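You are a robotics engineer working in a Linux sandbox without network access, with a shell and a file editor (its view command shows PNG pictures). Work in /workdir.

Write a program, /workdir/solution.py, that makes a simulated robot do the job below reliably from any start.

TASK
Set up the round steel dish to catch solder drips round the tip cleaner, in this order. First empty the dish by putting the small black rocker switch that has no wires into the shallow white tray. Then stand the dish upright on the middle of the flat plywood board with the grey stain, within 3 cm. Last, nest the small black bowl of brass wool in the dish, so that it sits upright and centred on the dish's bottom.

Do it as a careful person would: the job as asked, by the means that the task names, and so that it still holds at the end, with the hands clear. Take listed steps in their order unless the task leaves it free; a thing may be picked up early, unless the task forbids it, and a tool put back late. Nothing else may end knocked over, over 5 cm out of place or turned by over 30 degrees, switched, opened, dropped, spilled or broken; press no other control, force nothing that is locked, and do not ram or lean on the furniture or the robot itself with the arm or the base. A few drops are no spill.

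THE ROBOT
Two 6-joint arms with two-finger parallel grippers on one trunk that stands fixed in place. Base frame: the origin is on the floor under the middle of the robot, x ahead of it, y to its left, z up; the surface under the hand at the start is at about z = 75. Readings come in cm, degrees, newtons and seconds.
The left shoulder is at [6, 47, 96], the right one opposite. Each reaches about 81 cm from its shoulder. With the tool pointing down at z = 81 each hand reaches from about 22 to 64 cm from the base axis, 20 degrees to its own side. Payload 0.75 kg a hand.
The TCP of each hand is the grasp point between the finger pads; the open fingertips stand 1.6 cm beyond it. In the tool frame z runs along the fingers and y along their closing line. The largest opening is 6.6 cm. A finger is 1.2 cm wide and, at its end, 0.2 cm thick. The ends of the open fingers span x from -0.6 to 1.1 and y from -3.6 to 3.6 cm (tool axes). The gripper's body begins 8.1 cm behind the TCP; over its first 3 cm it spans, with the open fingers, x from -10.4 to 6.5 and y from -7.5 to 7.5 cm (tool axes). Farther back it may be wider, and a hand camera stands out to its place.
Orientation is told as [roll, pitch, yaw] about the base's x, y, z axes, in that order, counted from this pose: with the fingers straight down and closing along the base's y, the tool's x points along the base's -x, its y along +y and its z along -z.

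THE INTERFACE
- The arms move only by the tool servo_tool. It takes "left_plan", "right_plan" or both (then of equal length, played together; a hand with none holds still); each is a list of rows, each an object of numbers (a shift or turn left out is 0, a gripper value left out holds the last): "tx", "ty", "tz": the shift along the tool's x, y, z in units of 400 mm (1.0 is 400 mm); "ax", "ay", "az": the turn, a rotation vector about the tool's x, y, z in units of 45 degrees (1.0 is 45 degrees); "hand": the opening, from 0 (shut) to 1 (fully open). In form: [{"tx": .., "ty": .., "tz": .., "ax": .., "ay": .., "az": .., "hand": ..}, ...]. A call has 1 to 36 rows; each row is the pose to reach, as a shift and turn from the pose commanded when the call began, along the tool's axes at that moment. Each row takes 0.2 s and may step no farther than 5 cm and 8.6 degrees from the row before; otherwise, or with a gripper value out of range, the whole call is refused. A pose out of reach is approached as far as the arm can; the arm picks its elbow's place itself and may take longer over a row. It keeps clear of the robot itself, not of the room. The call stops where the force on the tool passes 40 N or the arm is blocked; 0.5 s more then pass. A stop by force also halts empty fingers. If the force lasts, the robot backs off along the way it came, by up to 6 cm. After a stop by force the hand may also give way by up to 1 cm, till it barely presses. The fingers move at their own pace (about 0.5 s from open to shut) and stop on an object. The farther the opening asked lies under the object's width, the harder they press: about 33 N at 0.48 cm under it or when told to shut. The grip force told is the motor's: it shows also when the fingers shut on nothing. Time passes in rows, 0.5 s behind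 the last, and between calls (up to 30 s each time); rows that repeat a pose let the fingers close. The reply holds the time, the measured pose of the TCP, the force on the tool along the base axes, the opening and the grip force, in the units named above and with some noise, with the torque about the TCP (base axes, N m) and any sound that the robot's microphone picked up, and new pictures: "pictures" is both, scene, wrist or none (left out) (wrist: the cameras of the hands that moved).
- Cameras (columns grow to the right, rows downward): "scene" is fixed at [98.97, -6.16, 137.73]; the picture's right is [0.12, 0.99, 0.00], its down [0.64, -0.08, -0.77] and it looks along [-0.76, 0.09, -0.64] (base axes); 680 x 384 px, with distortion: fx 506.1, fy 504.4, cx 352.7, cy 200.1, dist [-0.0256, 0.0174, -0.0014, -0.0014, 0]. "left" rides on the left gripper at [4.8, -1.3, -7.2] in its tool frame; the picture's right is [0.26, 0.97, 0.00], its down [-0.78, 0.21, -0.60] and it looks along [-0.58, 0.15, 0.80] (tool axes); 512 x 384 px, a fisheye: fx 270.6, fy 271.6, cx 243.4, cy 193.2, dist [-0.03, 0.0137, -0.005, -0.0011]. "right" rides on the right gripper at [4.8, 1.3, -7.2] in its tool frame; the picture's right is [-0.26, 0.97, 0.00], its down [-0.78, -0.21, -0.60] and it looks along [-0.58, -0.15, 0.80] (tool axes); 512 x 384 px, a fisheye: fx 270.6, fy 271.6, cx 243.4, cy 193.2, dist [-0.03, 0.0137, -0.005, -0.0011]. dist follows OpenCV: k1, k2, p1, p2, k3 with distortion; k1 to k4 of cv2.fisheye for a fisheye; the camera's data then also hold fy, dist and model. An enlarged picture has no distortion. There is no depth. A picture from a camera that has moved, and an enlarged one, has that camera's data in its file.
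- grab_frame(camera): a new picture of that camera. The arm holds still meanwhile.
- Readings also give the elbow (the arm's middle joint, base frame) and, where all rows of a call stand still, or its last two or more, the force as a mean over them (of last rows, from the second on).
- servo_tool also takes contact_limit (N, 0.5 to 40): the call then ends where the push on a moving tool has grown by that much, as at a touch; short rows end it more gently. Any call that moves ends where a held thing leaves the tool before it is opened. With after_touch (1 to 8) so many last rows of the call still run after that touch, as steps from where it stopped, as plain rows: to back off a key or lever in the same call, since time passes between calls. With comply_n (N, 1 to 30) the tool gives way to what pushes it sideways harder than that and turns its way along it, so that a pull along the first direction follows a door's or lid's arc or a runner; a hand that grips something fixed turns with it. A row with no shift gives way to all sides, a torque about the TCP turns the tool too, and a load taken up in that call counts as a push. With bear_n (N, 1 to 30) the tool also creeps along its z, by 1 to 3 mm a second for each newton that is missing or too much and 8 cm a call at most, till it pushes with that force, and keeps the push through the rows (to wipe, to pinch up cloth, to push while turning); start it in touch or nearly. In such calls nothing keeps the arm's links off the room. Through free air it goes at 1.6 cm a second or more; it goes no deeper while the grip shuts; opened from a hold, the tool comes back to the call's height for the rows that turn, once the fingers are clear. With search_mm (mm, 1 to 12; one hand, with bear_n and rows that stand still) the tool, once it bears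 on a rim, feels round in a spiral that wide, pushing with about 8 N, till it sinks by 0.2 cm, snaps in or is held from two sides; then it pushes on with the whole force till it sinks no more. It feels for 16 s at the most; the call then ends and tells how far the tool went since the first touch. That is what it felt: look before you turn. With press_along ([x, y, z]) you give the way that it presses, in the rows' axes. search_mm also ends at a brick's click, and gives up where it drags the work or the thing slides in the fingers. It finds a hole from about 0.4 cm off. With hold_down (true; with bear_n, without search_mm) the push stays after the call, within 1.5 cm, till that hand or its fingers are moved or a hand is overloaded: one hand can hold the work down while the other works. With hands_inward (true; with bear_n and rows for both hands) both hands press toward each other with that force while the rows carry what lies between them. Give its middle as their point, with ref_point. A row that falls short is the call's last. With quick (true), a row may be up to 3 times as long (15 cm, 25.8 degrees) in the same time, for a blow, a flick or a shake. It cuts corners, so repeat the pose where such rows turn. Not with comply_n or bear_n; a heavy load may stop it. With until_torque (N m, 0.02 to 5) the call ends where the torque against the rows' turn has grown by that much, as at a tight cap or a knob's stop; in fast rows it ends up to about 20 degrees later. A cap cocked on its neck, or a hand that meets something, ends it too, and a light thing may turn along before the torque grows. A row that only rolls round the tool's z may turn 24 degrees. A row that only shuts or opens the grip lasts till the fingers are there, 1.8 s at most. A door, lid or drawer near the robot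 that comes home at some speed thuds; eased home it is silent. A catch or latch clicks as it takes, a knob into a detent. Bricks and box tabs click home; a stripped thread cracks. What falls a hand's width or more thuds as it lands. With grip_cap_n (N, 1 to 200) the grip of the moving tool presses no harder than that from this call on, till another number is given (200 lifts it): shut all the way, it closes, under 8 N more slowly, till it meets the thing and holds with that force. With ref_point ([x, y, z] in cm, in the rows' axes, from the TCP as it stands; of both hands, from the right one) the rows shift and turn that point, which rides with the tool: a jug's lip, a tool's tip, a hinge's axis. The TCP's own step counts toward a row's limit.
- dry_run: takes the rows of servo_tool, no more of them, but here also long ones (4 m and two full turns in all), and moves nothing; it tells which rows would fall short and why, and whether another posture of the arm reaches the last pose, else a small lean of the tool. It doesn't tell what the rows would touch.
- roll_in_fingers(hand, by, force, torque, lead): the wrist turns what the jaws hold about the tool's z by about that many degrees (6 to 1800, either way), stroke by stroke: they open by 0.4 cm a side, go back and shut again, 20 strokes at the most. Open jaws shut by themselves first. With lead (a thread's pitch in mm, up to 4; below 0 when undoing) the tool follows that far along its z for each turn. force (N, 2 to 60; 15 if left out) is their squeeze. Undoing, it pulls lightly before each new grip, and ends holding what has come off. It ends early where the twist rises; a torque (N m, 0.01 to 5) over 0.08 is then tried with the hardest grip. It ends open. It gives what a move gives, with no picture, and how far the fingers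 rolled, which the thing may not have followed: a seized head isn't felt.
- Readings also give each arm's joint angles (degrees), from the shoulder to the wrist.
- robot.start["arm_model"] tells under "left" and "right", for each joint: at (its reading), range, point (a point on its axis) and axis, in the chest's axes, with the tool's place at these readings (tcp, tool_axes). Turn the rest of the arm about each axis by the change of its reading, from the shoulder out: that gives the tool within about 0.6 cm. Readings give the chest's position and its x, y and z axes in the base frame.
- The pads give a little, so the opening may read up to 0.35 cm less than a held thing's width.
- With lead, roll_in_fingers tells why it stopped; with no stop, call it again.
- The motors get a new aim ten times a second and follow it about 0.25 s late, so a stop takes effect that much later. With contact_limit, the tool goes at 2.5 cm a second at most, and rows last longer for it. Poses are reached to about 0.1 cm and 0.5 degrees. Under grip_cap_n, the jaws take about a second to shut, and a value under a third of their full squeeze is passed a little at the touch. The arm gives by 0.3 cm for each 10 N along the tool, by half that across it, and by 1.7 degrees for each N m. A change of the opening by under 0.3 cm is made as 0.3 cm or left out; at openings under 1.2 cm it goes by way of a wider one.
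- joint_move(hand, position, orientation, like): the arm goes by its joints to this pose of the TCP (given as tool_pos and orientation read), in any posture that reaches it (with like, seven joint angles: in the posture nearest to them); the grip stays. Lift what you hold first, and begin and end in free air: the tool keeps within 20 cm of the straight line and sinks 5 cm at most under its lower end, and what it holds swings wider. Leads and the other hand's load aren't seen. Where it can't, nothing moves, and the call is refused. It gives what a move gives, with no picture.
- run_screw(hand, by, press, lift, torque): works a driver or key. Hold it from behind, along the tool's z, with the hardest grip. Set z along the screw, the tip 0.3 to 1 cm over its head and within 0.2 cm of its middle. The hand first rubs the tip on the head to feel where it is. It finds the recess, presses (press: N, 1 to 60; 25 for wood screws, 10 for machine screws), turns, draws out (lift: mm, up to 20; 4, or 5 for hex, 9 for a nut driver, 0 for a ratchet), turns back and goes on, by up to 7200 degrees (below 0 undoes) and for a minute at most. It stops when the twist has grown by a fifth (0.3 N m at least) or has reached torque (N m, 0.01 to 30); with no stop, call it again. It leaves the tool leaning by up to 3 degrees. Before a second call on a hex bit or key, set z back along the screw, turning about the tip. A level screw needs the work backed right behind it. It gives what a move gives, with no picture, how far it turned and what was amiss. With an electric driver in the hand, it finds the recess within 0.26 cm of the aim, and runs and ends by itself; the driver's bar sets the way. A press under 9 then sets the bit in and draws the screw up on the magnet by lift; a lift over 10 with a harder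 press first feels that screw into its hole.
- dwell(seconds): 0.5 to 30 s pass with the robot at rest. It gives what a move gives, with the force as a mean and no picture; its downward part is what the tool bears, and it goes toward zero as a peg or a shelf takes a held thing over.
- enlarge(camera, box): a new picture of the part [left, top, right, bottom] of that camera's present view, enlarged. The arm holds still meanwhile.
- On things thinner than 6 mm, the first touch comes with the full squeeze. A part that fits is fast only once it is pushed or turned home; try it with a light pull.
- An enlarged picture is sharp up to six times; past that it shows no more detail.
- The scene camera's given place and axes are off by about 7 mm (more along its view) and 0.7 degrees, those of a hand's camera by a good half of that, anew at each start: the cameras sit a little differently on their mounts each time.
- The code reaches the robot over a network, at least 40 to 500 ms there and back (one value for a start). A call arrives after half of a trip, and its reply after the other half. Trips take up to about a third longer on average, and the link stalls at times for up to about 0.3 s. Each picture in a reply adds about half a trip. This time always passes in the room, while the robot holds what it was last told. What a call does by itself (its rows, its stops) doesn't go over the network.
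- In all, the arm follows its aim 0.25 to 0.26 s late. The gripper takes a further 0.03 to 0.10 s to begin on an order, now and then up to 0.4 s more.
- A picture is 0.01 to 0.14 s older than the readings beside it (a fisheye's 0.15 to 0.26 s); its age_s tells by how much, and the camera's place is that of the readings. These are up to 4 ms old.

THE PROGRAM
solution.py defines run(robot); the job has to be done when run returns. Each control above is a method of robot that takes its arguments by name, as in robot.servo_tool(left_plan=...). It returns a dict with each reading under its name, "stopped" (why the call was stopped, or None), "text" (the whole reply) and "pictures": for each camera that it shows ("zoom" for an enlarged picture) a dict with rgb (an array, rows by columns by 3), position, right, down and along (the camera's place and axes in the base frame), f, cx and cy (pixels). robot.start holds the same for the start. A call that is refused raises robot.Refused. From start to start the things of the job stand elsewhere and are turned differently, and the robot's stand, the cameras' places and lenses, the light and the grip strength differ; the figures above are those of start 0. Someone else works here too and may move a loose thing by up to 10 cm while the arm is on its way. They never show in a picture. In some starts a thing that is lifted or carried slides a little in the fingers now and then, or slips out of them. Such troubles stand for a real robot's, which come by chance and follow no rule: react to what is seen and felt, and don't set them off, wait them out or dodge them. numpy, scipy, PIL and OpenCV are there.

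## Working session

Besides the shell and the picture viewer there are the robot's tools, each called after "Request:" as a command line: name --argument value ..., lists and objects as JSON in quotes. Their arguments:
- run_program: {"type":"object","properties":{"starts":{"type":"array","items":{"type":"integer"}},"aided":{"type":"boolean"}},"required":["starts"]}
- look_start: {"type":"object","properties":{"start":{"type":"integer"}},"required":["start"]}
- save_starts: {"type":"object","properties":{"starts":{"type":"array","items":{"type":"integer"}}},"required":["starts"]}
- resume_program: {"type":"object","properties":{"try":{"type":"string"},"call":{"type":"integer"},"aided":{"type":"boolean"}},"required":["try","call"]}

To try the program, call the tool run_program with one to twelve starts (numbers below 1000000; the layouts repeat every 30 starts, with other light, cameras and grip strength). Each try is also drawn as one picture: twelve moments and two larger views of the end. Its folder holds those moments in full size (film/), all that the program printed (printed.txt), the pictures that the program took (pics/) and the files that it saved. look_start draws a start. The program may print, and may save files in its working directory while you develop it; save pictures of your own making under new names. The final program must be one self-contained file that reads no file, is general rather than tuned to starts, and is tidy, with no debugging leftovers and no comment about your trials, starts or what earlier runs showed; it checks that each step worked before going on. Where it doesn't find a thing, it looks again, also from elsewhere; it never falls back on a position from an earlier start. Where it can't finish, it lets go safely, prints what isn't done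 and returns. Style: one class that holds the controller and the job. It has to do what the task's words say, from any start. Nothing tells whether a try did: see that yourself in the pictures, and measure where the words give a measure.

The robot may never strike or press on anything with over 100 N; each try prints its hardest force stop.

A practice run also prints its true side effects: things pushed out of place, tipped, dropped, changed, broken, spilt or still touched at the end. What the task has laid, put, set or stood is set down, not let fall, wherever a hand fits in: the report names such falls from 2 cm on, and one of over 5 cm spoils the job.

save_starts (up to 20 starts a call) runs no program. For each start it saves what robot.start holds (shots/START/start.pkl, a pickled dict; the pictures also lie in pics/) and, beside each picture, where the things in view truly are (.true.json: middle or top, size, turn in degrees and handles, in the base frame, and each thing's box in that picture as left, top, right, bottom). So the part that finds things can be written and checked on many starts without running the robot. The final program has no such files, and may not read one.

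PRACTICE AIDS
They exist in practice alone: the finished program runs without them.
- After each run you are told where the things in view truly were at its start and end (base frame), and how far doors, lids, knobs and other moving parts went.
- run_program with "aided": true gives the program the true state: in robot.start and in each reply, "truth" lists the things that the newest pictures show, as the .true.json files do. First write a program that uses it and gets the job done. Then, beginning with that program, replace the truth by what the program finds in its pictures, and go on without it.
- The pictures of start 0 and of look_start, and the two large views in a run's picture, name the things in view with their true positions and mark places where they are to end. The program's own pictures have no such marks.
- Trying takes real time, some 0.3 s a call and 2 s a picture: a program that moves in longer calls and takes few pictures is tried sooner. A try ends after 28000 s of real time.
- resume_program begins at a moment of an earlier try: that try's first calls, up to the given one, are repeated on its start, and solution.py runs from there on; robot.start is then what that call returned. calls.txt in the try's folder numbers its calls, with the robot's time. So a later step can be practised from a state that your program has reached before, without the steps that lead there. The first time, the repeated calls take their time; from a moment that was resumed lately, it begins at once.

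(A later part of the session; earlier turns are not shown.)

Request:
run_program --starts '[62,65,66,67,68,69,70,71,72,73,74,75]' --aided true

```text
start 62: the program ran to its end; ended at 219 s after 135 calls; force stops 0; side effects: none; picture: runs/036_start62/film.png
truly, at the start (base frame, cm): spare rocker switch middle [53.0, 10.0, 76.5], turned -90.0 degrees; sleeve tray top [36.0, 22.1, 75.4], turned 108.0 degrees; steel dish middle [53.0, 10.0, 77.0], turned -90.0 degrees; plywood offcut middle [33.2, -4.5, 75.9], turned 120.0 degrees; brass wool tip cleaner middle [51.9, -7.1, 76.4], turned -174.0 degrees; sleeve tray middle [36.0, 22.1, 75.8], turned 108.0 degrees; wooden stick middle [31.0, 41.0, 75.2], turned -76.0 degrees; spare switch rocker middle [53.0, 10.0, 77.6], turned to -8.0 degrees (shut -8.0, open 8.0)
truly, at the end (base frame, cm): spare rocker switch middle [35.9, 22.0, 76.5], turned -93.0 degrees; sleeve tray top [36.2, 22.0, 75.4], turned 108.0 degrees; steel dish middle [33.3, -4.8, 78.8], turned -123.0 degrees; plywood offcut middle [33.2, -4.5, 75.9], turned 120.0 degrees; brass wool tip cleaner middle [33.3, -4.8, 78.6], turned -161.0 degrees; spare switch rocker middle [35.9, 22.0, 77.6], turned to -8.0 degrees (shut -8.0, open 8.0); wooden stick middle [31.0, 41.0, 75.2], turned -76.0 degrees; sleeve tray middle [36.2, 22.0, 75.8], turned 108.0 degrees; pliers handle middle [36.8, 54.0, 75.5], turned to 41.0 degrees (shut 0.0, open 44.0); hinged desk lid middle [45.0, -48.0, 72.9], turned to -0.0 degrees (shut 0.0, open 80.0); flat-nose pliers middle [37.4, 60.1, 75.6], turned -90.0 degrees; soldering iron rest middle [55.0, 47.9, 77.7], turned -86.0 degrees
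truly, parts that move: spare switch rocker turns from -8 (shut) to 8 (open) degrees: -8 at the start, -8 to -8 on the way, -8 at the end; pliers handle turns from 0 (shut) to 44 (open) degrees: 41 at the start, 41 to 41 on the way, 41 at the end; hinged desk lid turns from 0 (shut) to 80 (open) degrees: -0 at the start, -0 to -0 on the way, -0 at the end; lid stay tube turns from -5 (shut) to 60 (open) degrees: -0.1 at the start, -0.1 to -0.1 on the way, -0.1 at the end
switch to tray: done
dish to board: done
bowl to dish: done
TRUE dish-board 0.32 bowl-dish 0.00 switch-tray 0.30 tilts [0, 0, 0] calls 135 pics 47

start 65: the program ran to its end; ended at 221 s after 136 calls; force stops 0; side effects: none; picture: runs/036_start65/film.png
truly, at the start (base frame, cm): spare rocker switch middle [53.0, 0.0, 76.5], turned -90.0 degrees; sleeve tray top [37.1, 11.7, 75.4], turned -143.0 degrees; steel dish middle [53.0, 0.0, 77.0], turned -90.0 degrees; plywood offcut middle [33.4, -8.0, 75.9], turned -6.0 degrees; brass wool tip cleaner middle [51.1, -21.5, 76.4], turned 179.0 degrees; sleeve tray middle [37.1, 11.7, 75.8], turned -143.0 degrees; wooden stick middle [31.0, 31.0, 75.2], turned -76.0 degrees; spare switch rocker middle [53.0, 0.0, 77.6], turned to -8.0 degrees (shut -8.0, open 8.0)
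truly, at the end (base frame, cm): spare rocker switch middle [36.8, 11.5, 76.5], turned -78.0 degrees; sleeve tray top [37.1, 11.7, 75.4], turned -143.0 degrees; steel dish middle [35.5, -10.5, 78.8], turned -89.0 degrees; plywood offcut middle [35.6, -10.1, 75.9], turned -6.0 degrees; brass wool tip cleaner middle [35.5, -10.4, 78.6], turned -165.0 degrees; wooden stick middle [31.0, 31.0, 75.2], turned -76.0 degrees; pliers handle middle [36.8, 44.0, 75.5], turned to 41.0 degrees (shut 0.0, open 44.0); spare switch rocker middle [36.8, 11.5, 77.6], turned to -8.0 degrees (shut -8.0, open 8.0); sleeve tray middle [37.1, 11.7, 75.8], turned -143.0 degrees; flat-nose pliers middle [37.4, 50.1, 75.6], turned -90.0 degrees; wired rocker switch middle [24.8, 57.8, 75.9], turned -36.0 degrees; soldering iron rest middle [55.0, 37.9, 77.7], turned -86.0 degrees; hinged desk lid middle [45.0, -58.0, 72.9], turned to -0.0 degrees (shut 0.0, open 80.0)
truly, parts that move: spare switch rocker turns from -8 (shut) to 8 (open) degrees: -8 at the start, -8 to -8 on the way, -8 at the end; pliers handle turns from 0 (shut) to 44 (open) degrees: 41 at the start, 41 to 41 on the way, 41 at the end; wired switch rocker turns from -8 (shut) to 8 (open) degrees: -8 at the start, -8 to -8 on the way, -8 at the end; hinged desk lid turns from 0 (shut) to 80 (open) degrees: -0 at the start, -0 to -0 on the way, -0 at the end
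switch to tray: done
dish to board: done
bowl to dish: done
TRUE dish-board 0.41 bowl-dish 0.10 switch-tray 0.36 tilts [0, 0, 0] calls 136 pics 46

start 66: the program ran to its end; ended at 278 s after 161 calls; force stops 0; side effects: none; picture: runs/036_start66/film.png
truly, at the start (base frame, cm): spare rocker switch middle [53.0, 0.0, 76.5], turned -90.0 degrees; sleeve tray top [36.3, 8.2, 75.4], turned -9.0 degrees; steel dish middle [53.0, 0.0, 77.0], turned -90.0 degrees; plywood offcut middle [34.0, -11.5, 75.9], turned -108.0 degrees; brass wool tip cleaner middle [54.8, -21.6, 76.4], turned -160.0 degrees; sleeve tray middle [36.3, 8.2, 75.8], turned -9.0 degrees; spare switch rocker middle [53.0, 0.0, 77.6], turned to -8.0 degrees (shut -8.0, open 8.0); wooden stick middle [31.0, 31.0, 75.2], turned -76.0 degrees; tape measure middle [66.0, 3.0, 78.3], turned -80.0 degrees; sponge middle [66.0, -19.0, 76.6]; pliers handle middle [36.8, 44.0, 75.5], turned to 41.0 degrees (shut 0.0, open 44.0); soldering iron rest middle [55.0, 38.0, 77.7], turned -86.0 degrees
truly, at the end (base frame, cm): spare rocker switch middle [36.1, 8.3, 76.5], turned -78.0 degrees; sleeve tray top [36.3, 8.2, 75.4], turned -9.0 degrees; steel dish middle [34.2, -11.8, 78.8], turned 21.0 degrees; plywood offcut middle [34.0, -11.5, 75.9], turned -108.0 degrees; brass wool tip cleaner middle [34.3, -11.6, 78.6], turned -152.0 degrees; wooden stick middle [31.0, 31.0, 75.2], turned -76.0 degrees; pliers handle middle [36.8, 44.0, 75.5], turned to 41.0 degrees (shut 0.0, open 44.0); spare switch rocker middle [36.2, 8.3, 77.6], turned to -8.0 degrees (shut -8.0, open 8.0); flat-nose pliers middle [37.4, 50.1, 75.6], turned -90.0 degrees; sleeve tray middle [36.3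, 8.2, 75.8], turned -9.0 degrees; wired rocker switch middle [24.8, 57.8, 75.9], turned -36.0 degrees; soldering iron rest middle [55.0, 38.0, 77.7], turned -86.0 degrees; hinged desk lid middle [45.0, -58.0, 72.9], turned to -0.0 degrees (shut 0.0, open 80.0)
truly, parts that move: spare switch rocker turns from -8 (shut) to 8 (open) degrees: -8 at the start, -8 to -8 on the way, -8 at the end; pliers handle turns from 0 (shut) to 44 (open) degrees: 41 at the start, 41 to 41 on the way, 41 at the end; wired switch rocker turns from -8 (shut) to 8 (open) degrees: -8 at the start, -8 to -8 on the way, -8 at the end; lid stay tube turns from -5 (shut) to 60 (open) degrees: -0.1 at the start, -0.1 to -0.1 on the way, -0.1 at the end; hinged desk lid turns from 0 (shut) to 80 (open) degrees: -0 at the start, -0 to -0 on the way, -0 at the end
switch to tray: done
dish to board: done
bowl to dish: done
TRUE dish-board 0.36 bowl-dish 0.22 switch-tray 0.22 tilts [0, 0, 0] calls 161 pics 58

start 67: the program ran to its end; ended at 267 s after 161 calls; force stops 0; side effects: none; picture: runs/036_start67/film.png
truly, at the start (base frame, cm): spare rocker switch middle [53.0, 5.0, 76.5], turned -90.0 degrees; sleeve tray top [37.0, 17.9, 75.4], turned 117.0 degrees; steel dish middle [53.0, 5.0, 77.0], turned -90.0 degrees; plywood offcut middle [32.6, -11.3, 75.9], turned 0.0 degrees; brass wool tip cleaner middle [54.0, -12.4, 76.4], turned -28.0 degrees; sleeve tray middle [37.0, 17.9, 75.8], turned 117.0 degrees; spare switch rocker middle [53.0, 5.0, 77.6], turned to -8.0 degrees (shut -8.0, open 8.0); wooden stick middle [31.0, 36.0, 75.2], turned -76.0 degrees; tape measure middle [66.0, 8.0, 78.3], turned -80.0 degrees
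truly, at the end (base frame, cm): spare rocker switch middle [36.5, 17.8, 76.5], turned -78.0 degrees; sleeve tray top [37.0, 17.9, 75.4], turned 117.0 degrees; steel dish middle [32.5, -11.5, 78.8], turned -132.0 degrees; plywood offcut middle [32.6, -11.3, 75.9], turned 0.0 degrees; brass wool tip cleaner middle [32.5, -11.4, 78.6], turned -25.0 degrees; wooden stick middle [31.0, 36.0, 75.2], turned -76.0 degrees; spare switch rocker middle [36.5, 17.8, 77.6], turned to -8.0 degrees (shut -8.0, open 8.0); sleeve tray middle [37.0, 17.9, 75.8], turned 117.0 degrees; pliers handle middle [36.8, 49.0, 75.5], turned to 41.0 degrees (shut 0.0, open 44.0); flat-nose pliers middle [37.4, 55.1, 75.6], turned -90.0 degrees; soldering iron rest middle [55.0, 43.0, 77.7], turned -86.0 degrees; wired rocker switch middle [24.8, 62.8, 75.9], turned -36.0 degrees; hinged desk lid middle [45.0, -53.0, 72.9], turned to -0.0 degrees (shut 0.0, open 80.0)
truly, parts that move: spare switch rocker turns from -8 (shut) to 8 (open) degrees: -8 at the start, -8 to -8 on the way, -8 at the end; pliers handle turns from 0 (shut) to 44 (open) degrees: 41 at the start, 41 to 41 on the way, 41 at the end; wired switch rocker turns from -8 (shut) to 8 (open) degrees: -8 at the start, -8 to -8 on the way, -8 at the end; hinged desk lid turns from 0 (shut) to 80 (open) degrees: -0 at the start, -0 to -0 on the way, -0 at the end
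   !! [81] stopped stopped in row 18 (left hand): the held thing left the tool; the commanded pose is now the measured one
switch to tray: done
dish to board: done
bowl to dish: done
TRUE dish-board 0.22 bowl-dish 0.10 switch-tray 0.51 tilts [0, 0, 0] calls 161 pics 55

start 68: the program ran to its end; ended at 221 s after 137 calls; force stops 0; side effects: none; picture: runs/036_start68/film.png
truly, at the start (base frame, cm): spare rocker switch middle [53.0, 5.0, 76.5], turned -90.0 degrees; sleeve tray top [39.1, 18.5, 75.4], turned 38.0 degrees; steel dish middle [53.0, 5.0, 77.0], turned -90.0 degrees; plywood offcut middle [34.8, -6.8, 75.9], turned -74.0 degrees; brass wool tip cleaner middle [53.6, -7.7, 76.4], turned 41.0 degrees; sleeve tray middle [39.1, 18.5, 75.8], turned 38.0 degrees; wooden stick middle [31.0, 36.0, 75.2], turned -76.0 degrees; spare switch rocker middle [53.0, 5.0, 77.6], turned to -8.0 degrees (shut -8.0, open 8.0); sponge middle [66.0, -14.0, 76.6]; tape measure middle [66.0, 8.0, 78.3], turned -80.0 degrees; soldering iron rest middle [55.0, 43.0, 77.7], turned -86.0 degrees; pliers handle middle [36.8, 49.0, 75.5], turned to 41.0 degrees (shut 0.0, open 44.0); wax tin middle [66.0, -3.0, 76.0], turned -90.0 degrees; light bar middle [65.5, 34.5, 75.5], turned -90.0 degrees
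truly, at the end (base frame, cm): spare rocker switch middle [38.9, 18.8, 76.5], turned -78.0 degrees; sleeve tray top [39.1, 18.5, 75.4], turned 38.0 degrees; steel dish middle [35.0, -6.9, 78.8], turned -86.0 degrees; plywood offcut middle [34.8, -6.8, 75.9], turned -74.0 degrees; brass wool tip cleaner middle [35.2, -6.7, 78.6], turned 47.0 degrees; wooden stick middle [31.0, 36.0, 75.2], turned -76.0 degrees; spare switch rocker middle [38.9, 18.8, 77.6], turned to -8.0 degrees (shut -8.0, open 8.0); sleeve tray middle [39.1, 18.5, 75.8], turned 38.0 degrees; pliers handle middle [36.8, 49.0, 75.5], turned to 41.0 degrees (shut 0.0, open 44.0); flat-nose pliers middle [37.4, 55.1, 75.6], turned -90.0 degrees; hinged desk lid middle [45.0, -53.0, 72.9], turned to -0.0 degrees (shut 0.0, open 80.0)
truly, parts that move: spare switch rocker turns from -8 (shut) to 8 (open) degrees: -8 at the start, -8 to -8 on the way, -8 at the end; pliers handle turns from 0 (shut) to 44 (open) degrees: 41 at the start, 41 to 41 on the way, 41 at the end; wired switch rocker turns from -8 (shut) to 8 (open) degrees: -8 at the start, -8 to -8 on the way, -8 at the end; hinged desk lid turns from 0 (shut) to 80 (open) degrees: -0 at the start, -0 to -0 on the way, -0 at the end
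switch to tray: done
dish to board: done
bowl to dish: done
TRUE dish-board 0.22 bowl-dish 0.28 switch-tray 0.36 tilts [0, 0, 0] calls 137 pics 47

start 69: the program ran to its end; ended at 216 s after 131 calls; force stops 0; side effects: none; picture: runs/036_start69/film.png
truly, at the start (base frame, cm): spare rocker switch middle [58.0, 5.0, 76.5], turned -90.0 degrees; sleeve tray top [43.3, 18.7, 75.4], turned -62.0 degrees; steel dish middle [58.0, 5.0, 77.0], turned -90.0 degrees; plywood offcut middle [38.7, -9.0, 75.9], turned 114.0 degrees; brass wool tip cleaner middle [57.8, -17.5, 76.4], turned 2.0 degrees; sleeve tray middle [43.3, 18.7, 75.8], turned -62.0 degrees; wooden stick middle [36.0, 36.0, 75.2], turned -76.0 degrees; spare switch rocker middle [58.0, 5.0, 77.6], turned to -8.0 degrees (shut -8.0, open 8.0); pliers handle middle [41.8, 49.0, 75.5], turned to 41.0 degrees (shut 0.0, open 44.0); soldering iron rest middle [60.0, 43.0, 77.7], turned -86.0 degrees; tape measure middle [71.0, 8.0, 78.3], turned -80.0 degrees; light bar middle [70.5, 34.5, 75.5], turned -90.0 degrees; flat-nose pliers middle [42.4, 55.1, 75.6], turned -90.0 degrees
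truly, at the end (base frame, cm): spare rocker switch middle [43.6, 18.8, 76.5], turned 174.0 degrees; sleeve tray top [43.3, 18.7, 75.4], turned -62.0 degrees; steel dish middle [38.3, -9.0, 78.8], turned -101.0 degrees; plywood offcut middle [38.7, -9.0, 75.9], turned 114.0 degrees; brass wool tip cleaner middle [38.3, -8.9, 78.6], turned 22.0 degrees; wooden stick middle [36.0, 36.0, 75.2], turned -76.0 degrees; spare switch rocker middle [43.6, 18.8, 77.6], turned to -8.0 degrees (shut -8.0, open 8.0); sleeve tray middle [43.3, 18.7, 75.8], turned -62.0 degrees; pliers handle middle [41.8, 49.0, 75.5], turned to 41.0 degrees (shut 0.0, open 44.0); hinged desk lid middle [50.0, -53.0, 72.9], turned to -0.0 degrees (shut 0.0, open 80.0)
truly, parts that move: spare switch rocker turns from -8 (shut) to 8 (open) degrees: -8 at the start, -8 to -8 on the way, -8 at the end; pliers handle turns from 0 (shut) to 44 (open) degrees: 41 at the start, 41 to 41 on the way, 41 at the end; wired switch rocker turns from -8 (shut) to 8 (open) degrees: -8 at the start, -8 to -8 on the way, -8 at the end; hinged desk lid turns from 0 (shut) to 80 (open) degrees: -0 at the start, -0 to -0 on the way, -0 at the end; lid stay tube turns from -5 (shut) to 60 (open) degrees: -0.1 at the start, -0.1 to -0.1 on the way, -0.1 at the end
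switch to tray: done
dish to board: done
bowl to dish: done
TRUE dish-board 0.40 bowl-dish 0.10 switch-tray 0.32 tilts [0, 0, 0] calls 131 pics 47

start 70: the program ran to its end; ended at 259 s after 147 calls; force stops 0; side effects: none; picture: runs/036_start70/film.png
truly, at the start (base frame, cm): spare rocker switch middle [53.0, 10.0, 76.5], turned -90.0 degrees; sleeve tray top [29.8, 27.3, 75.4], turned 91.0 degrees; steel dish middle [53.0, 10.0, 77.0], turned -90.0 degrees; plywood offcut middle [32.7, -5.8, 75.9], turned -73.0 degrees; brass wool tip cleaner middle [48.7, -3.1, 76.4], turned 168.0 degrees; sleeve tray middle [29.8, 27.3, 75.8], turned 91.0 degrees; wooden stick middle [31.0, 41.0, 75.2], turned -76.0 degrees; spare switch rocker middle [53.0, 10.0, 77.6], turned to -8.0 degrees (shut -8.0, open 8.0); sponge middle [66.0, -9.0, 76.6]; pliers handle middle [36.8, 54.0, 75.5], turned to 41.0 degrees (shut 0.0, open 44.0); wax tin middle [66.0, 2.0, 76.0], turned -90.0 degrees; soldering iron rest middle [55.0, 47.9, 77.7], turned -86.0 degrees; tape measure middle [66.0, 13.0, 78.3], turned -80.0 degrees
truly, at the end (base frame, cm): spare rocker switch middle [29.8, 27.6, 76.5], turned -126.0 degrees; sleeve tray top [29.8, 27.3, 75.4], turned 91.0 degrees; steel dish middle [32.8, -6.1, 78.8], turned -110.0 degrees; plywood offcut middle [32.7, -5.8, 75.9], turned -73.0 degrees; brass wool tip cleaner middle [32.8, -5.9, 78.6], turned 176.0 degrees; spare switch rocker middle [29.8, 27.6, 77.6], turned to -8.0 degrees (shut -8.0, open 8.0); sleeve tray middle [29.8, 27.3, 75.8], turned 91.0 degrees; wooden stick middle [31.0, 41.0, 75.2], turned -76.0 degrees; pliers handle middle [36.8, 54.0, 75.5], turned to 41.0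 degrees (shut 0.0, open 44.0); hinged desk lid middle [45.0, -48.0, 72.9], turned to -0.0 degrees (shut 0.0, open 80.0); flat-nose pliers middle [37.4, 60.1, 75.6], turned -90.0 degrees
truly, parts that move: spare switch rocker turns from -8 (shut) to 8 (open) degrees: -8 at the start, -8 to -8 on the way, -8 at the end; pliers handle turns from 0 (shut) to 44 (open) degrees: 41 at the start, 41 to 41 on the way, 41 at the end; wired switch rocker turns from -8 (shut) to 8 (open) degrees: -8 at the start, -8 to -8 on the way, -8 at the end; hinged desk lid turns from 0 (shut) to 80 (open) degrees: -0 at the start, -0 to -0 on the way, -0 at the end; lid stay tube turns from -5 (shut) to 60 (open) degrees: -0.1 at the start, -0.1 to -0.1 on the way, -0.1 at the end
switch to tray: done
dish to board: done
bowl to dish: done
TRUE dish-board 0.32 bowl-dish 0.20 switch-tray 0.30 tilts [0, 0, 0] calls 147 pics 53

start 71: the program ran to its end; ended at 260 s after 159 calls; force stops 0; side effects: none; picture: runs/036_start71/film.png
truly, at the start (base frame, cm): spare rocker switch middle [53.0, 0.0, 76.5], turned -90.0 degrees; sleeve tray top [38.0, 16.1, 75.4], turned 66.0 degrees; steel dish middle [53.0, 0.0, 77.0], turned -90.0 degrees; plywood offcut middle [32.8, -11.2, 75.9], turned 93.0 degrees; brass wool tip cleaner middle [47.9, -23.2, 76.4], turned -74.0 degrees; sleeve tray middle [38.0, 16.1, 75.8], turned 66.0 degrees; wooden stick middle [31.0, 31.0, 75.2], turned -76.0 degrees; spare switch rocker middle [53.0, 0.0, 77.6], turned to -8.0 degrees (shut -8.0, open 8.0); soldering iron rest middle [55.0, 38.0, 77.7], turned -86.0 degrees; tape measure middle [66.0, 3.0, 78.3], turned -80.0 degrees; pliers handle middle [36.8, 44.0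, 75.5], turned to 41.0 degrees (shut 0.0, open 44.0); light bar middle [65.5, 29.5, 75.5], turned -90.0 degrees; sponge middle [66.0, -19.0, 76.6]; wax tin middle [66.0, -8.0, 76.0], turned -90.0 degrees; flat-nose pliers middle [37.4, 50.1, 75.6], turned -90.0 degrees
truly, at the end (base frame, cm): spare rocker switch middle [37.8, 15.4, 76.5], turned 1.0 degrees; sleeve tray top [38.0, 16.1, 75.4], turned 66.0 degrees; steel dish middle [32.9, -11.3, 78.8], turned -122.0 degrees; plywood offcut middle [32.8, -11.2, 75.9], turned 93.0 degrees; brass wool tip cleaner middle [33.0, -11.3, 78.6], turned -100.0 degrees; wooden stick middle [31.0, 31.0, 75.2], turned -76.0 degrees; spare switch rocker middle [37.8, 15.4, 77.6], turned to -8.0 degrees (shut -8.0, open 8.0); pliers handle middle [36.8, 44.0, 75.5], turned to 41.0 degrees (shut 0.0, open 44.0); sleeve tray middle [38.0, 16.1, 75.8], turned 66.0 degrees; flat-nose pliers middle [37.4, 50.1, 75.6], turned -90.0 degrees; wired rocker switch middle [24.8, 57.8, 75.9], turned -36.0 degrees; soldering iron rest middle [55.0, 38.0, 77.7], turned -86.0 degrees; hinged desk lid middle [45.0, -58.0, 72.9], turned to -0.0 degrees (shut 0.0, open 80.0)
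truly, parts that move: spare switch rocker turns from -8 (shut) to 8 (open) degrees: -8 at the start, -8 to -8 on the way, -8 at the end; pliers handle turns from 0 (shut) to 44 (open) degrees: 41 at the start, 41 to 41 on the way, 41 at the end; wired switch rocker turns from -8 (shut) to 8 (open) degrees: -8 at the start, -8 to -8 on the way, -8 at the end; hinged desk lid turns from 0 (shut) to 80 (open) degrees: -0 at the start, -0 to -0 on the way, -0 at the end; lid stay tube turns from -5 (shut) to 60 (open) degrees: -0.1 at the start, -0.1 to -0.1 on the way, -0.1 at the end
   !! [115] stopped stopped in row 8 (right hand): the held thing left the tool; the commanded pose is now the measured one
switch to tray: done
dish to board: done
bowl to dish: done
TRUE dish-board 0.14 bowl-dish 0.10 switch-tray 0.73 tilts [0, 0, 0] calls 159 pics 55

start 72: the program ran to its end; ended at 250 s after 141 calls; force stops 0; side effects: none; picture: runs/036_start72/film.png
truly, at the start (base frame, cm): spare rocker switch middle [53.0, 5.0, 76.5], turned -90.0 degrees; sleeve tray top [35.6, 13.5, 75.4], turned 130.0 degrees; steel dish middle [53.0, 5.0, 77.0], turned -90.0 degrees; plywood offcut middle [36.9, -13.1, 75.9], turned -13.0 degrees; brass wool tip cleaner middle [55.1, -10.1, 76.4], turned -28.0 degrees; sleeve tray middle [35.6, 13.5, 75.8], turned 130.0 degrees; spare switch rocker middle [53.0, 5.0, 77.6], turned to -8.0 degrees (shut -8.0, open 8.0); wooden stick middle [31.0, 36.0, 75.2], turned -76.0 degrees; tape measure middle [66.0, 8.0, 78.3], turned -80.0 degrees; soldering iron rest middle [55.0, 42.9, 77.7], turned -86.0 degrees; light bar middle [65.5, 34.5, 75.5], turned -90.0 degrees; pliers handle middle [36.8, 49.0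, 75.5], turned to 41.0 degrees (shut 0.0, open 44.0); wax tin middle [66.0, -3.0, 76.0], turned -90.0 degrees
truly, at the end (base frame, cm): spare rocker switch middle [35.1, 13.6, 76.5], turned -90.0 degrees; sleeve tray top [35.5, 13.5, 75.4], turned 131.0 degrees; steel dish middle [36.8, -12.9, 78.8], turned -95.0 degrees; plywood offcut middle [36.9, -13.1, 75.9], turned -13.0 degrees; brass wool tip cleaner middle [37.0, -12.6, 78.6], turned -16.0 degrees; wooden stick middle [31.0, 36.0, 75.2], turned -76.0 degrees; spare switch rocker middle [35.1, 13.6, 77.6], turned to -8.0 degrees (shut -8.0, open 8.0); sleeve tray middle [35.5, 13.5, 75.8], turned 131.0 degrees; pliers handle middle [36.8, 49.0, 75.5], turned to 41.0 degrees (shut 0.0, open 44.0); flat-nose pliers middle [37.4, 55.1, 75.6], turned -90.0 degrees; wired rocker switch middle [24.8, 62.8, 75.9], turned -36.0 degrees; soldering iron rest middle [55.0, 42.9, 77.7], turned -86.0 degrees; hinged desk lid middle [45.0, -53.0, 72.9], turned to -0.0 degrees (shut 0.0, open 80.0)
truly, parts that move: spare switch rocker turns from -8 (shut) to 8 (open) degrees: -8 at the start, -8 to -8 on the way, -8 at the end; pliers handle turns from 0 (shut) to 44 (open) degrees: 41 at the start, 41 to 41 on the way, 41 at the end; wired switch rocker turns from -8 (shut) to 8 (open) degrees: -8 at the start, -8 to -8 on the way, -8 at the end; hinged desk lid turns from 0 (shut) to 80 (open) degrees: -0 at the start, -0 to -0 on the way, -0 at the end; lid stay tube turns from -5 (shut) to 60 (open) degrees: -0.1 at the start, -0.1 to -0.1 on the way, -0.1 at the end
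switch to tray: done
dish to board: done
bowl to dish: done
TRUE dish-board 0.22 bowl-dish 0.36 switch-tray 0.41 tilts [0, 0, 0] calls 141 pics 50

start 73: the program ran to its end; ended at 392 s after 210 calls; force stops 0; side effects: none; picture: runs/036_start73/film.png
truly, at the start (base frame, cm): spare rocker switch middle [58.0, 5.0, 76.5], turned -90.0 degrees; sleeve tray top [40.6, 18.3, 75.4], turned 3.0 degrees; steel dish middle [58.0, 5.0, 77.0], turned -90.0 degrees; plywood offcut middle [38.8, -6.9, 75.9], turned -176.0 degrees; brass wool tip cleaner middle [60.1, -9.8, 76.4], turned -156.0 degrees; sleeve tray middle [40.6, 18.3, 75.8], turned 3.0 degrees; spare switch rocker middle [58.0, 5.0, 77.6], turned to -8.0 degrees (shut -8.0, open 8.0); wooden stick middle [36.0, 36.0, 75.2], turned -76.0 degrees; tape measure middle [71.0, 8.0, 78.3], turned -80.0 degrees; pliers handle middle [41.8, 49.0, 75.5], turned to 41.0 degrees (shut 0.0, open 44.0); soldering iron rest middle [60.0, 42.9, 77.7], turned -86.0 degrees; sponge middle [71.0, -14.0, 76.6]; wax tin middle [71.0, -3.0, 76.0], turned -90.0 degrees; light bar middle [70.5, 34.5, 75.5], turned -90.0 degrees
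truly, at the end (base frame, cm): spare rocker switch middle [41.2, 18.5, 76.5], turned 174.0 degrees; sleeve tray top [40.6, 18.3, 75.4], turned 3.0 degrees; steel dish middle [38.7, -7.0, 78.8], turned -122.0 degrees; plywood offcut middle [38.8, -6.9, 75.9], turned -176.0 degrees; brass wool tip cleaner middle [38.7, -6.9, 78.6], turned -108.0 degrees; wooden stick middle [36.0, 36.0, 75.2], turned -76.0 degrees; spare switch rocker middle [41.2, 18.5, 77.6], turned to -8.0 degrees (shut -8.0, open 8.0); sleeve tray middle [40.6, 18.3, 75.8], turned 3.0 degrees; pliers handle middle [41.8, 49.0, 75.5], turned to 41.0 degrees (shut 0.0, open 44.0); flat-nose pliers middle [42.4, 55.1, 75.6], turned -90.0 degrees; wired rocker switch middle [29.8, 62.8, 75.9], turned -36.0 degrees; hinged desk lid middle [50.0, -53.0, 72.9], turned to -0.0 degrees (shut 0.0, open 80.0)
truly, parts that move: spare switch rocker turns from -8 (shut) to 8 (open) degrees: -8 at the start, -8 to -8 on the way, -8 at the end; pliers handle turns from 0 (shut) to 44 (open) degrees: 41 at the start, 41 to 41 on the way, 41 at the end; wired switch rocker turns from -8 (shut) to 8 (open) degrees: -8 at the start, -8 to -8 on the way, -8 at the end; hinged desk lid turns from 0 (shut) to 80 (open) degrees: -0 at the start, -0 to -0 on the way, -0 at the end
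   !! [113] stopped stopped in row 13 (right hand): the held thing left the tool; the commanded pose is now the measured one
   !! [139] stopped stopped in row 13 (right hand): the held thing left the tool; the commanded pose is now the measured one
switch to tray: done
dish to board: done
bowl to dish: done
TRUE dish-board 0.14 bowl-dish 0.10 switch-tray 0.63 tilts [0, 0, 0] calls 210 pics 75

start 74: the program ran to its end; ended at 221 s after 130 calls; force stops 0; side effects: none; picture: runs/036_start74/film.png
truly, at the start (base frame, cm): spare rocker switch middle [53.0, 5.0, 76.5], turned -90.0 degrees; sleeve tray top [32.7, 21.2, 75.4], turned 117.0 degrees; steel dish middle [53.0, 5.0, 77.0], turned -90.0 degrees; plywood offcut middle [33.3, -2.6, 75.9], turned -62.0 degrees; brass wool tip cleaner middle [52.3, -14.2, 76.4], turned -41.0 degrees; sleeve tray middle [32.7, 21.2, 75.8], turned 117.0 degrees; spare switch rocker middle [53.0, 5.0, 77.6], turned to -8.0 degrees (shut -8.0, open 8.0); wooden stick middle [31.0, 36.0, 75.2], turned -76.0 degrees; sponge middle [66.0, -14.0, 76.6]; wax tin middle [66.0, -3.0, 76.0], turned -90.0 degrees
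truly, at the end (base frame, cm): spare rocker switch middle [31.9, 20.7, 76.5], turned -66.0 degrees; sleeve tray top [32.7, 21.2, 75.4], turned 117.0 degrees; steel dish middle [33.2, -3.0, 78.8], turned -145.0 degrees; plywood offcut middle [33.3, -2.6, 75.9], turned -61.0 degrees; brass wool tip cleaner middle [33.3, -2.8, 78.6], turned -17.0 degrees; spare switch rocker middle [31.9, 20.7, 77.6], turned to -8.0 degrees (shut -8.0, open 8.0); wooden stick middle [31.0, 36.0, 75.2], turned -76.0 degrees; sleeve tray middle [32.7, 21.2, 75.8], turned 117.0 degrees; pliers handle middle [36.8, 49.0, 75.5], turned to 41.0 degrees (shut 0.0, open 44.0); flat-nose pliers middle [37.4, 55.1, 75.6], turned -90.0 degrees; wired switch rocker middle [24.2, 62.1, 76.5], turned to -8.0 degrees (shut -8.0, open 8.0); wired rocker switch middle [24.8, 62.8, 75.9], turned -36.0 degrees; soldering iron rest middle [55.0, 43.0, 77.7], turned -86.0 degrees; hinged desk lid middle [45.0, -53.0, 72.9], turned to -0.0 degrees (shut 0.0, open 80.0); switch wire middle [28.5, 65.6, 75.5]; threaded heat-shrink sleeve middle [30.9, 66.1, 75.7], turned -147.0 degrees
truly, parts that move: spare switch rocker turns from -8 (shut) to 8 (open) degrees: -8 at the start, -8 to -8 on the way, -8 at the end; pliers handle turns from 0 (shut) to 44 (open) degrees: 41 at the start, 41 to 41 on the way, 41 at the end; wired switch rocker turns from -8 (shut) to 8 (open) degrees: -8 at the start, -8 to -8 on the way, -8 at the end; hinged desk lid turns from 0 (shut) to 80 (open) degrees: -0 at the start, -0 to -0 on the way, -0 at the end; lid stay tube turns from -5 (shut) to 60 (open) degrees: -0.1 at the start, -0.1 to -0.1 on the way, -0.1 at the end
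switch to tray: done
dish to board: done
bowl to dish: done
TRUE dish-board 0.41 bowl-dish 0.22 switch-tray 0.94 tilts [0, 0, 0] calls 130 pics 47

start 75: the program ran to its end; ended at 274 s after 141 calls; force stops 0; side effects: none; picture: runs/036_start75/film.png
truly, at the start (base frame, cm): spare rocker switch middle [58.0, 10.0, 76.5], turned -90.0 degrees; sleeve tray top [43.3, 20.4, 75.4], turned 98.0 degrees; steel dish middle [58.0, 10.0, 77.0], turned -90.0 degrees; plywood offcut middle [38.3, -3.8, 75.9], turned -6.0 degrees; brass wool tip cleaner middle [58.9, -11.4, 76.4], turned 167.0 degrees; sleeve tray middle [43.3, 20.4, 75.8], turned 98.0 degrees; wooden stick middle [36.0, 41.0, 75.2], turned -76.0 degrees; spare switch rocker middle [58.0, 10.0, 77.6], turned to -8.0 degrees (shut -8.0, open 8.0); tape measure middle [71.0, 13.0, 78.3], turned -80.0 degrees; pliers handle middle [41.8, 54.0, 75.5], turned to 41.0 degrees (shut 0.0, open 44.0); soldering iron rest middle [60.0, 48.0, 77.7], turned -86.0 degrees; light bar middle [70.5, 39.5, 75.5], turned -90.0 degrees; wax tin middle [71.0, 2.0, 76.0], turned -90.0 degrees; flat-nose pliers middle [42.4, 60.1, 75.6], turned -90.0 degrees
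truly, at the end (base frame, cm): spare rocker switch middle [42.9, 20.4, 76.5], turned -90.0 degrees; sleeve tray top [43.3, 20.4, 75.4], turned 98.0 degrees; steel dish middle [38.2, -4.2, 78.8], turned -145.0 degrees; plywood offcut middle [38.3, -3.8, 75.9], turned -6.0 degrees; brass wool tip cleaner middle [38.3, -4.1, 78.6], turned 177.0 degrees; wooden stick middle [36.0, 41.0, 75.2], turned -76.0 degrees; spare switch rocker middle [42.9, 20.4, 77.6], turned to -8.0 degrees (shut -8.0, open 8.0); sleeve tray middle [43.3, 20.4, 75.8], turned 98.0 degrees; pliers handle middle [41.8, 54.0, 75.5], turned to 41.0 degrees (shut 0.0, open 44.0); hinged desk lid middle [50.0, -48.0, 72.9], turned to -0.0 degrees (shut 0.0, open 80.0)
truly, parts that move: spare switch rocker turns from -8 (shut) to 8 (open) degrees: -8 at the start, -8 to -8 on the way, -8 at the end; pliers handle turns from 0 (shut) to 44 (open) degrees: 41 at the start, 41 to 41 on the way, 41 at the end; wired switch rocker turns from -8 (shut) to 8 (open) degrees: -8 at the start, -8 to -8 on the way, -8 at the end; hinged desk lid turns from 0 (shut) to 80 (open) degrees: -0 at the start, -0 to -0 on the way, -0 at the end; lid stay tube turns from -5 (shut) to 60 (open) degrees: -0.1 at the start, -0.1 to -0.1 on the way, -0.1 at the end
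switch to tray: done
dish to board: done
bowl to dish: done
TRUE dish-board 0.41 bowl-dish 0.14 switch-tray 0.40 tilts [0, 0, 0] calls 141 pics 48
```

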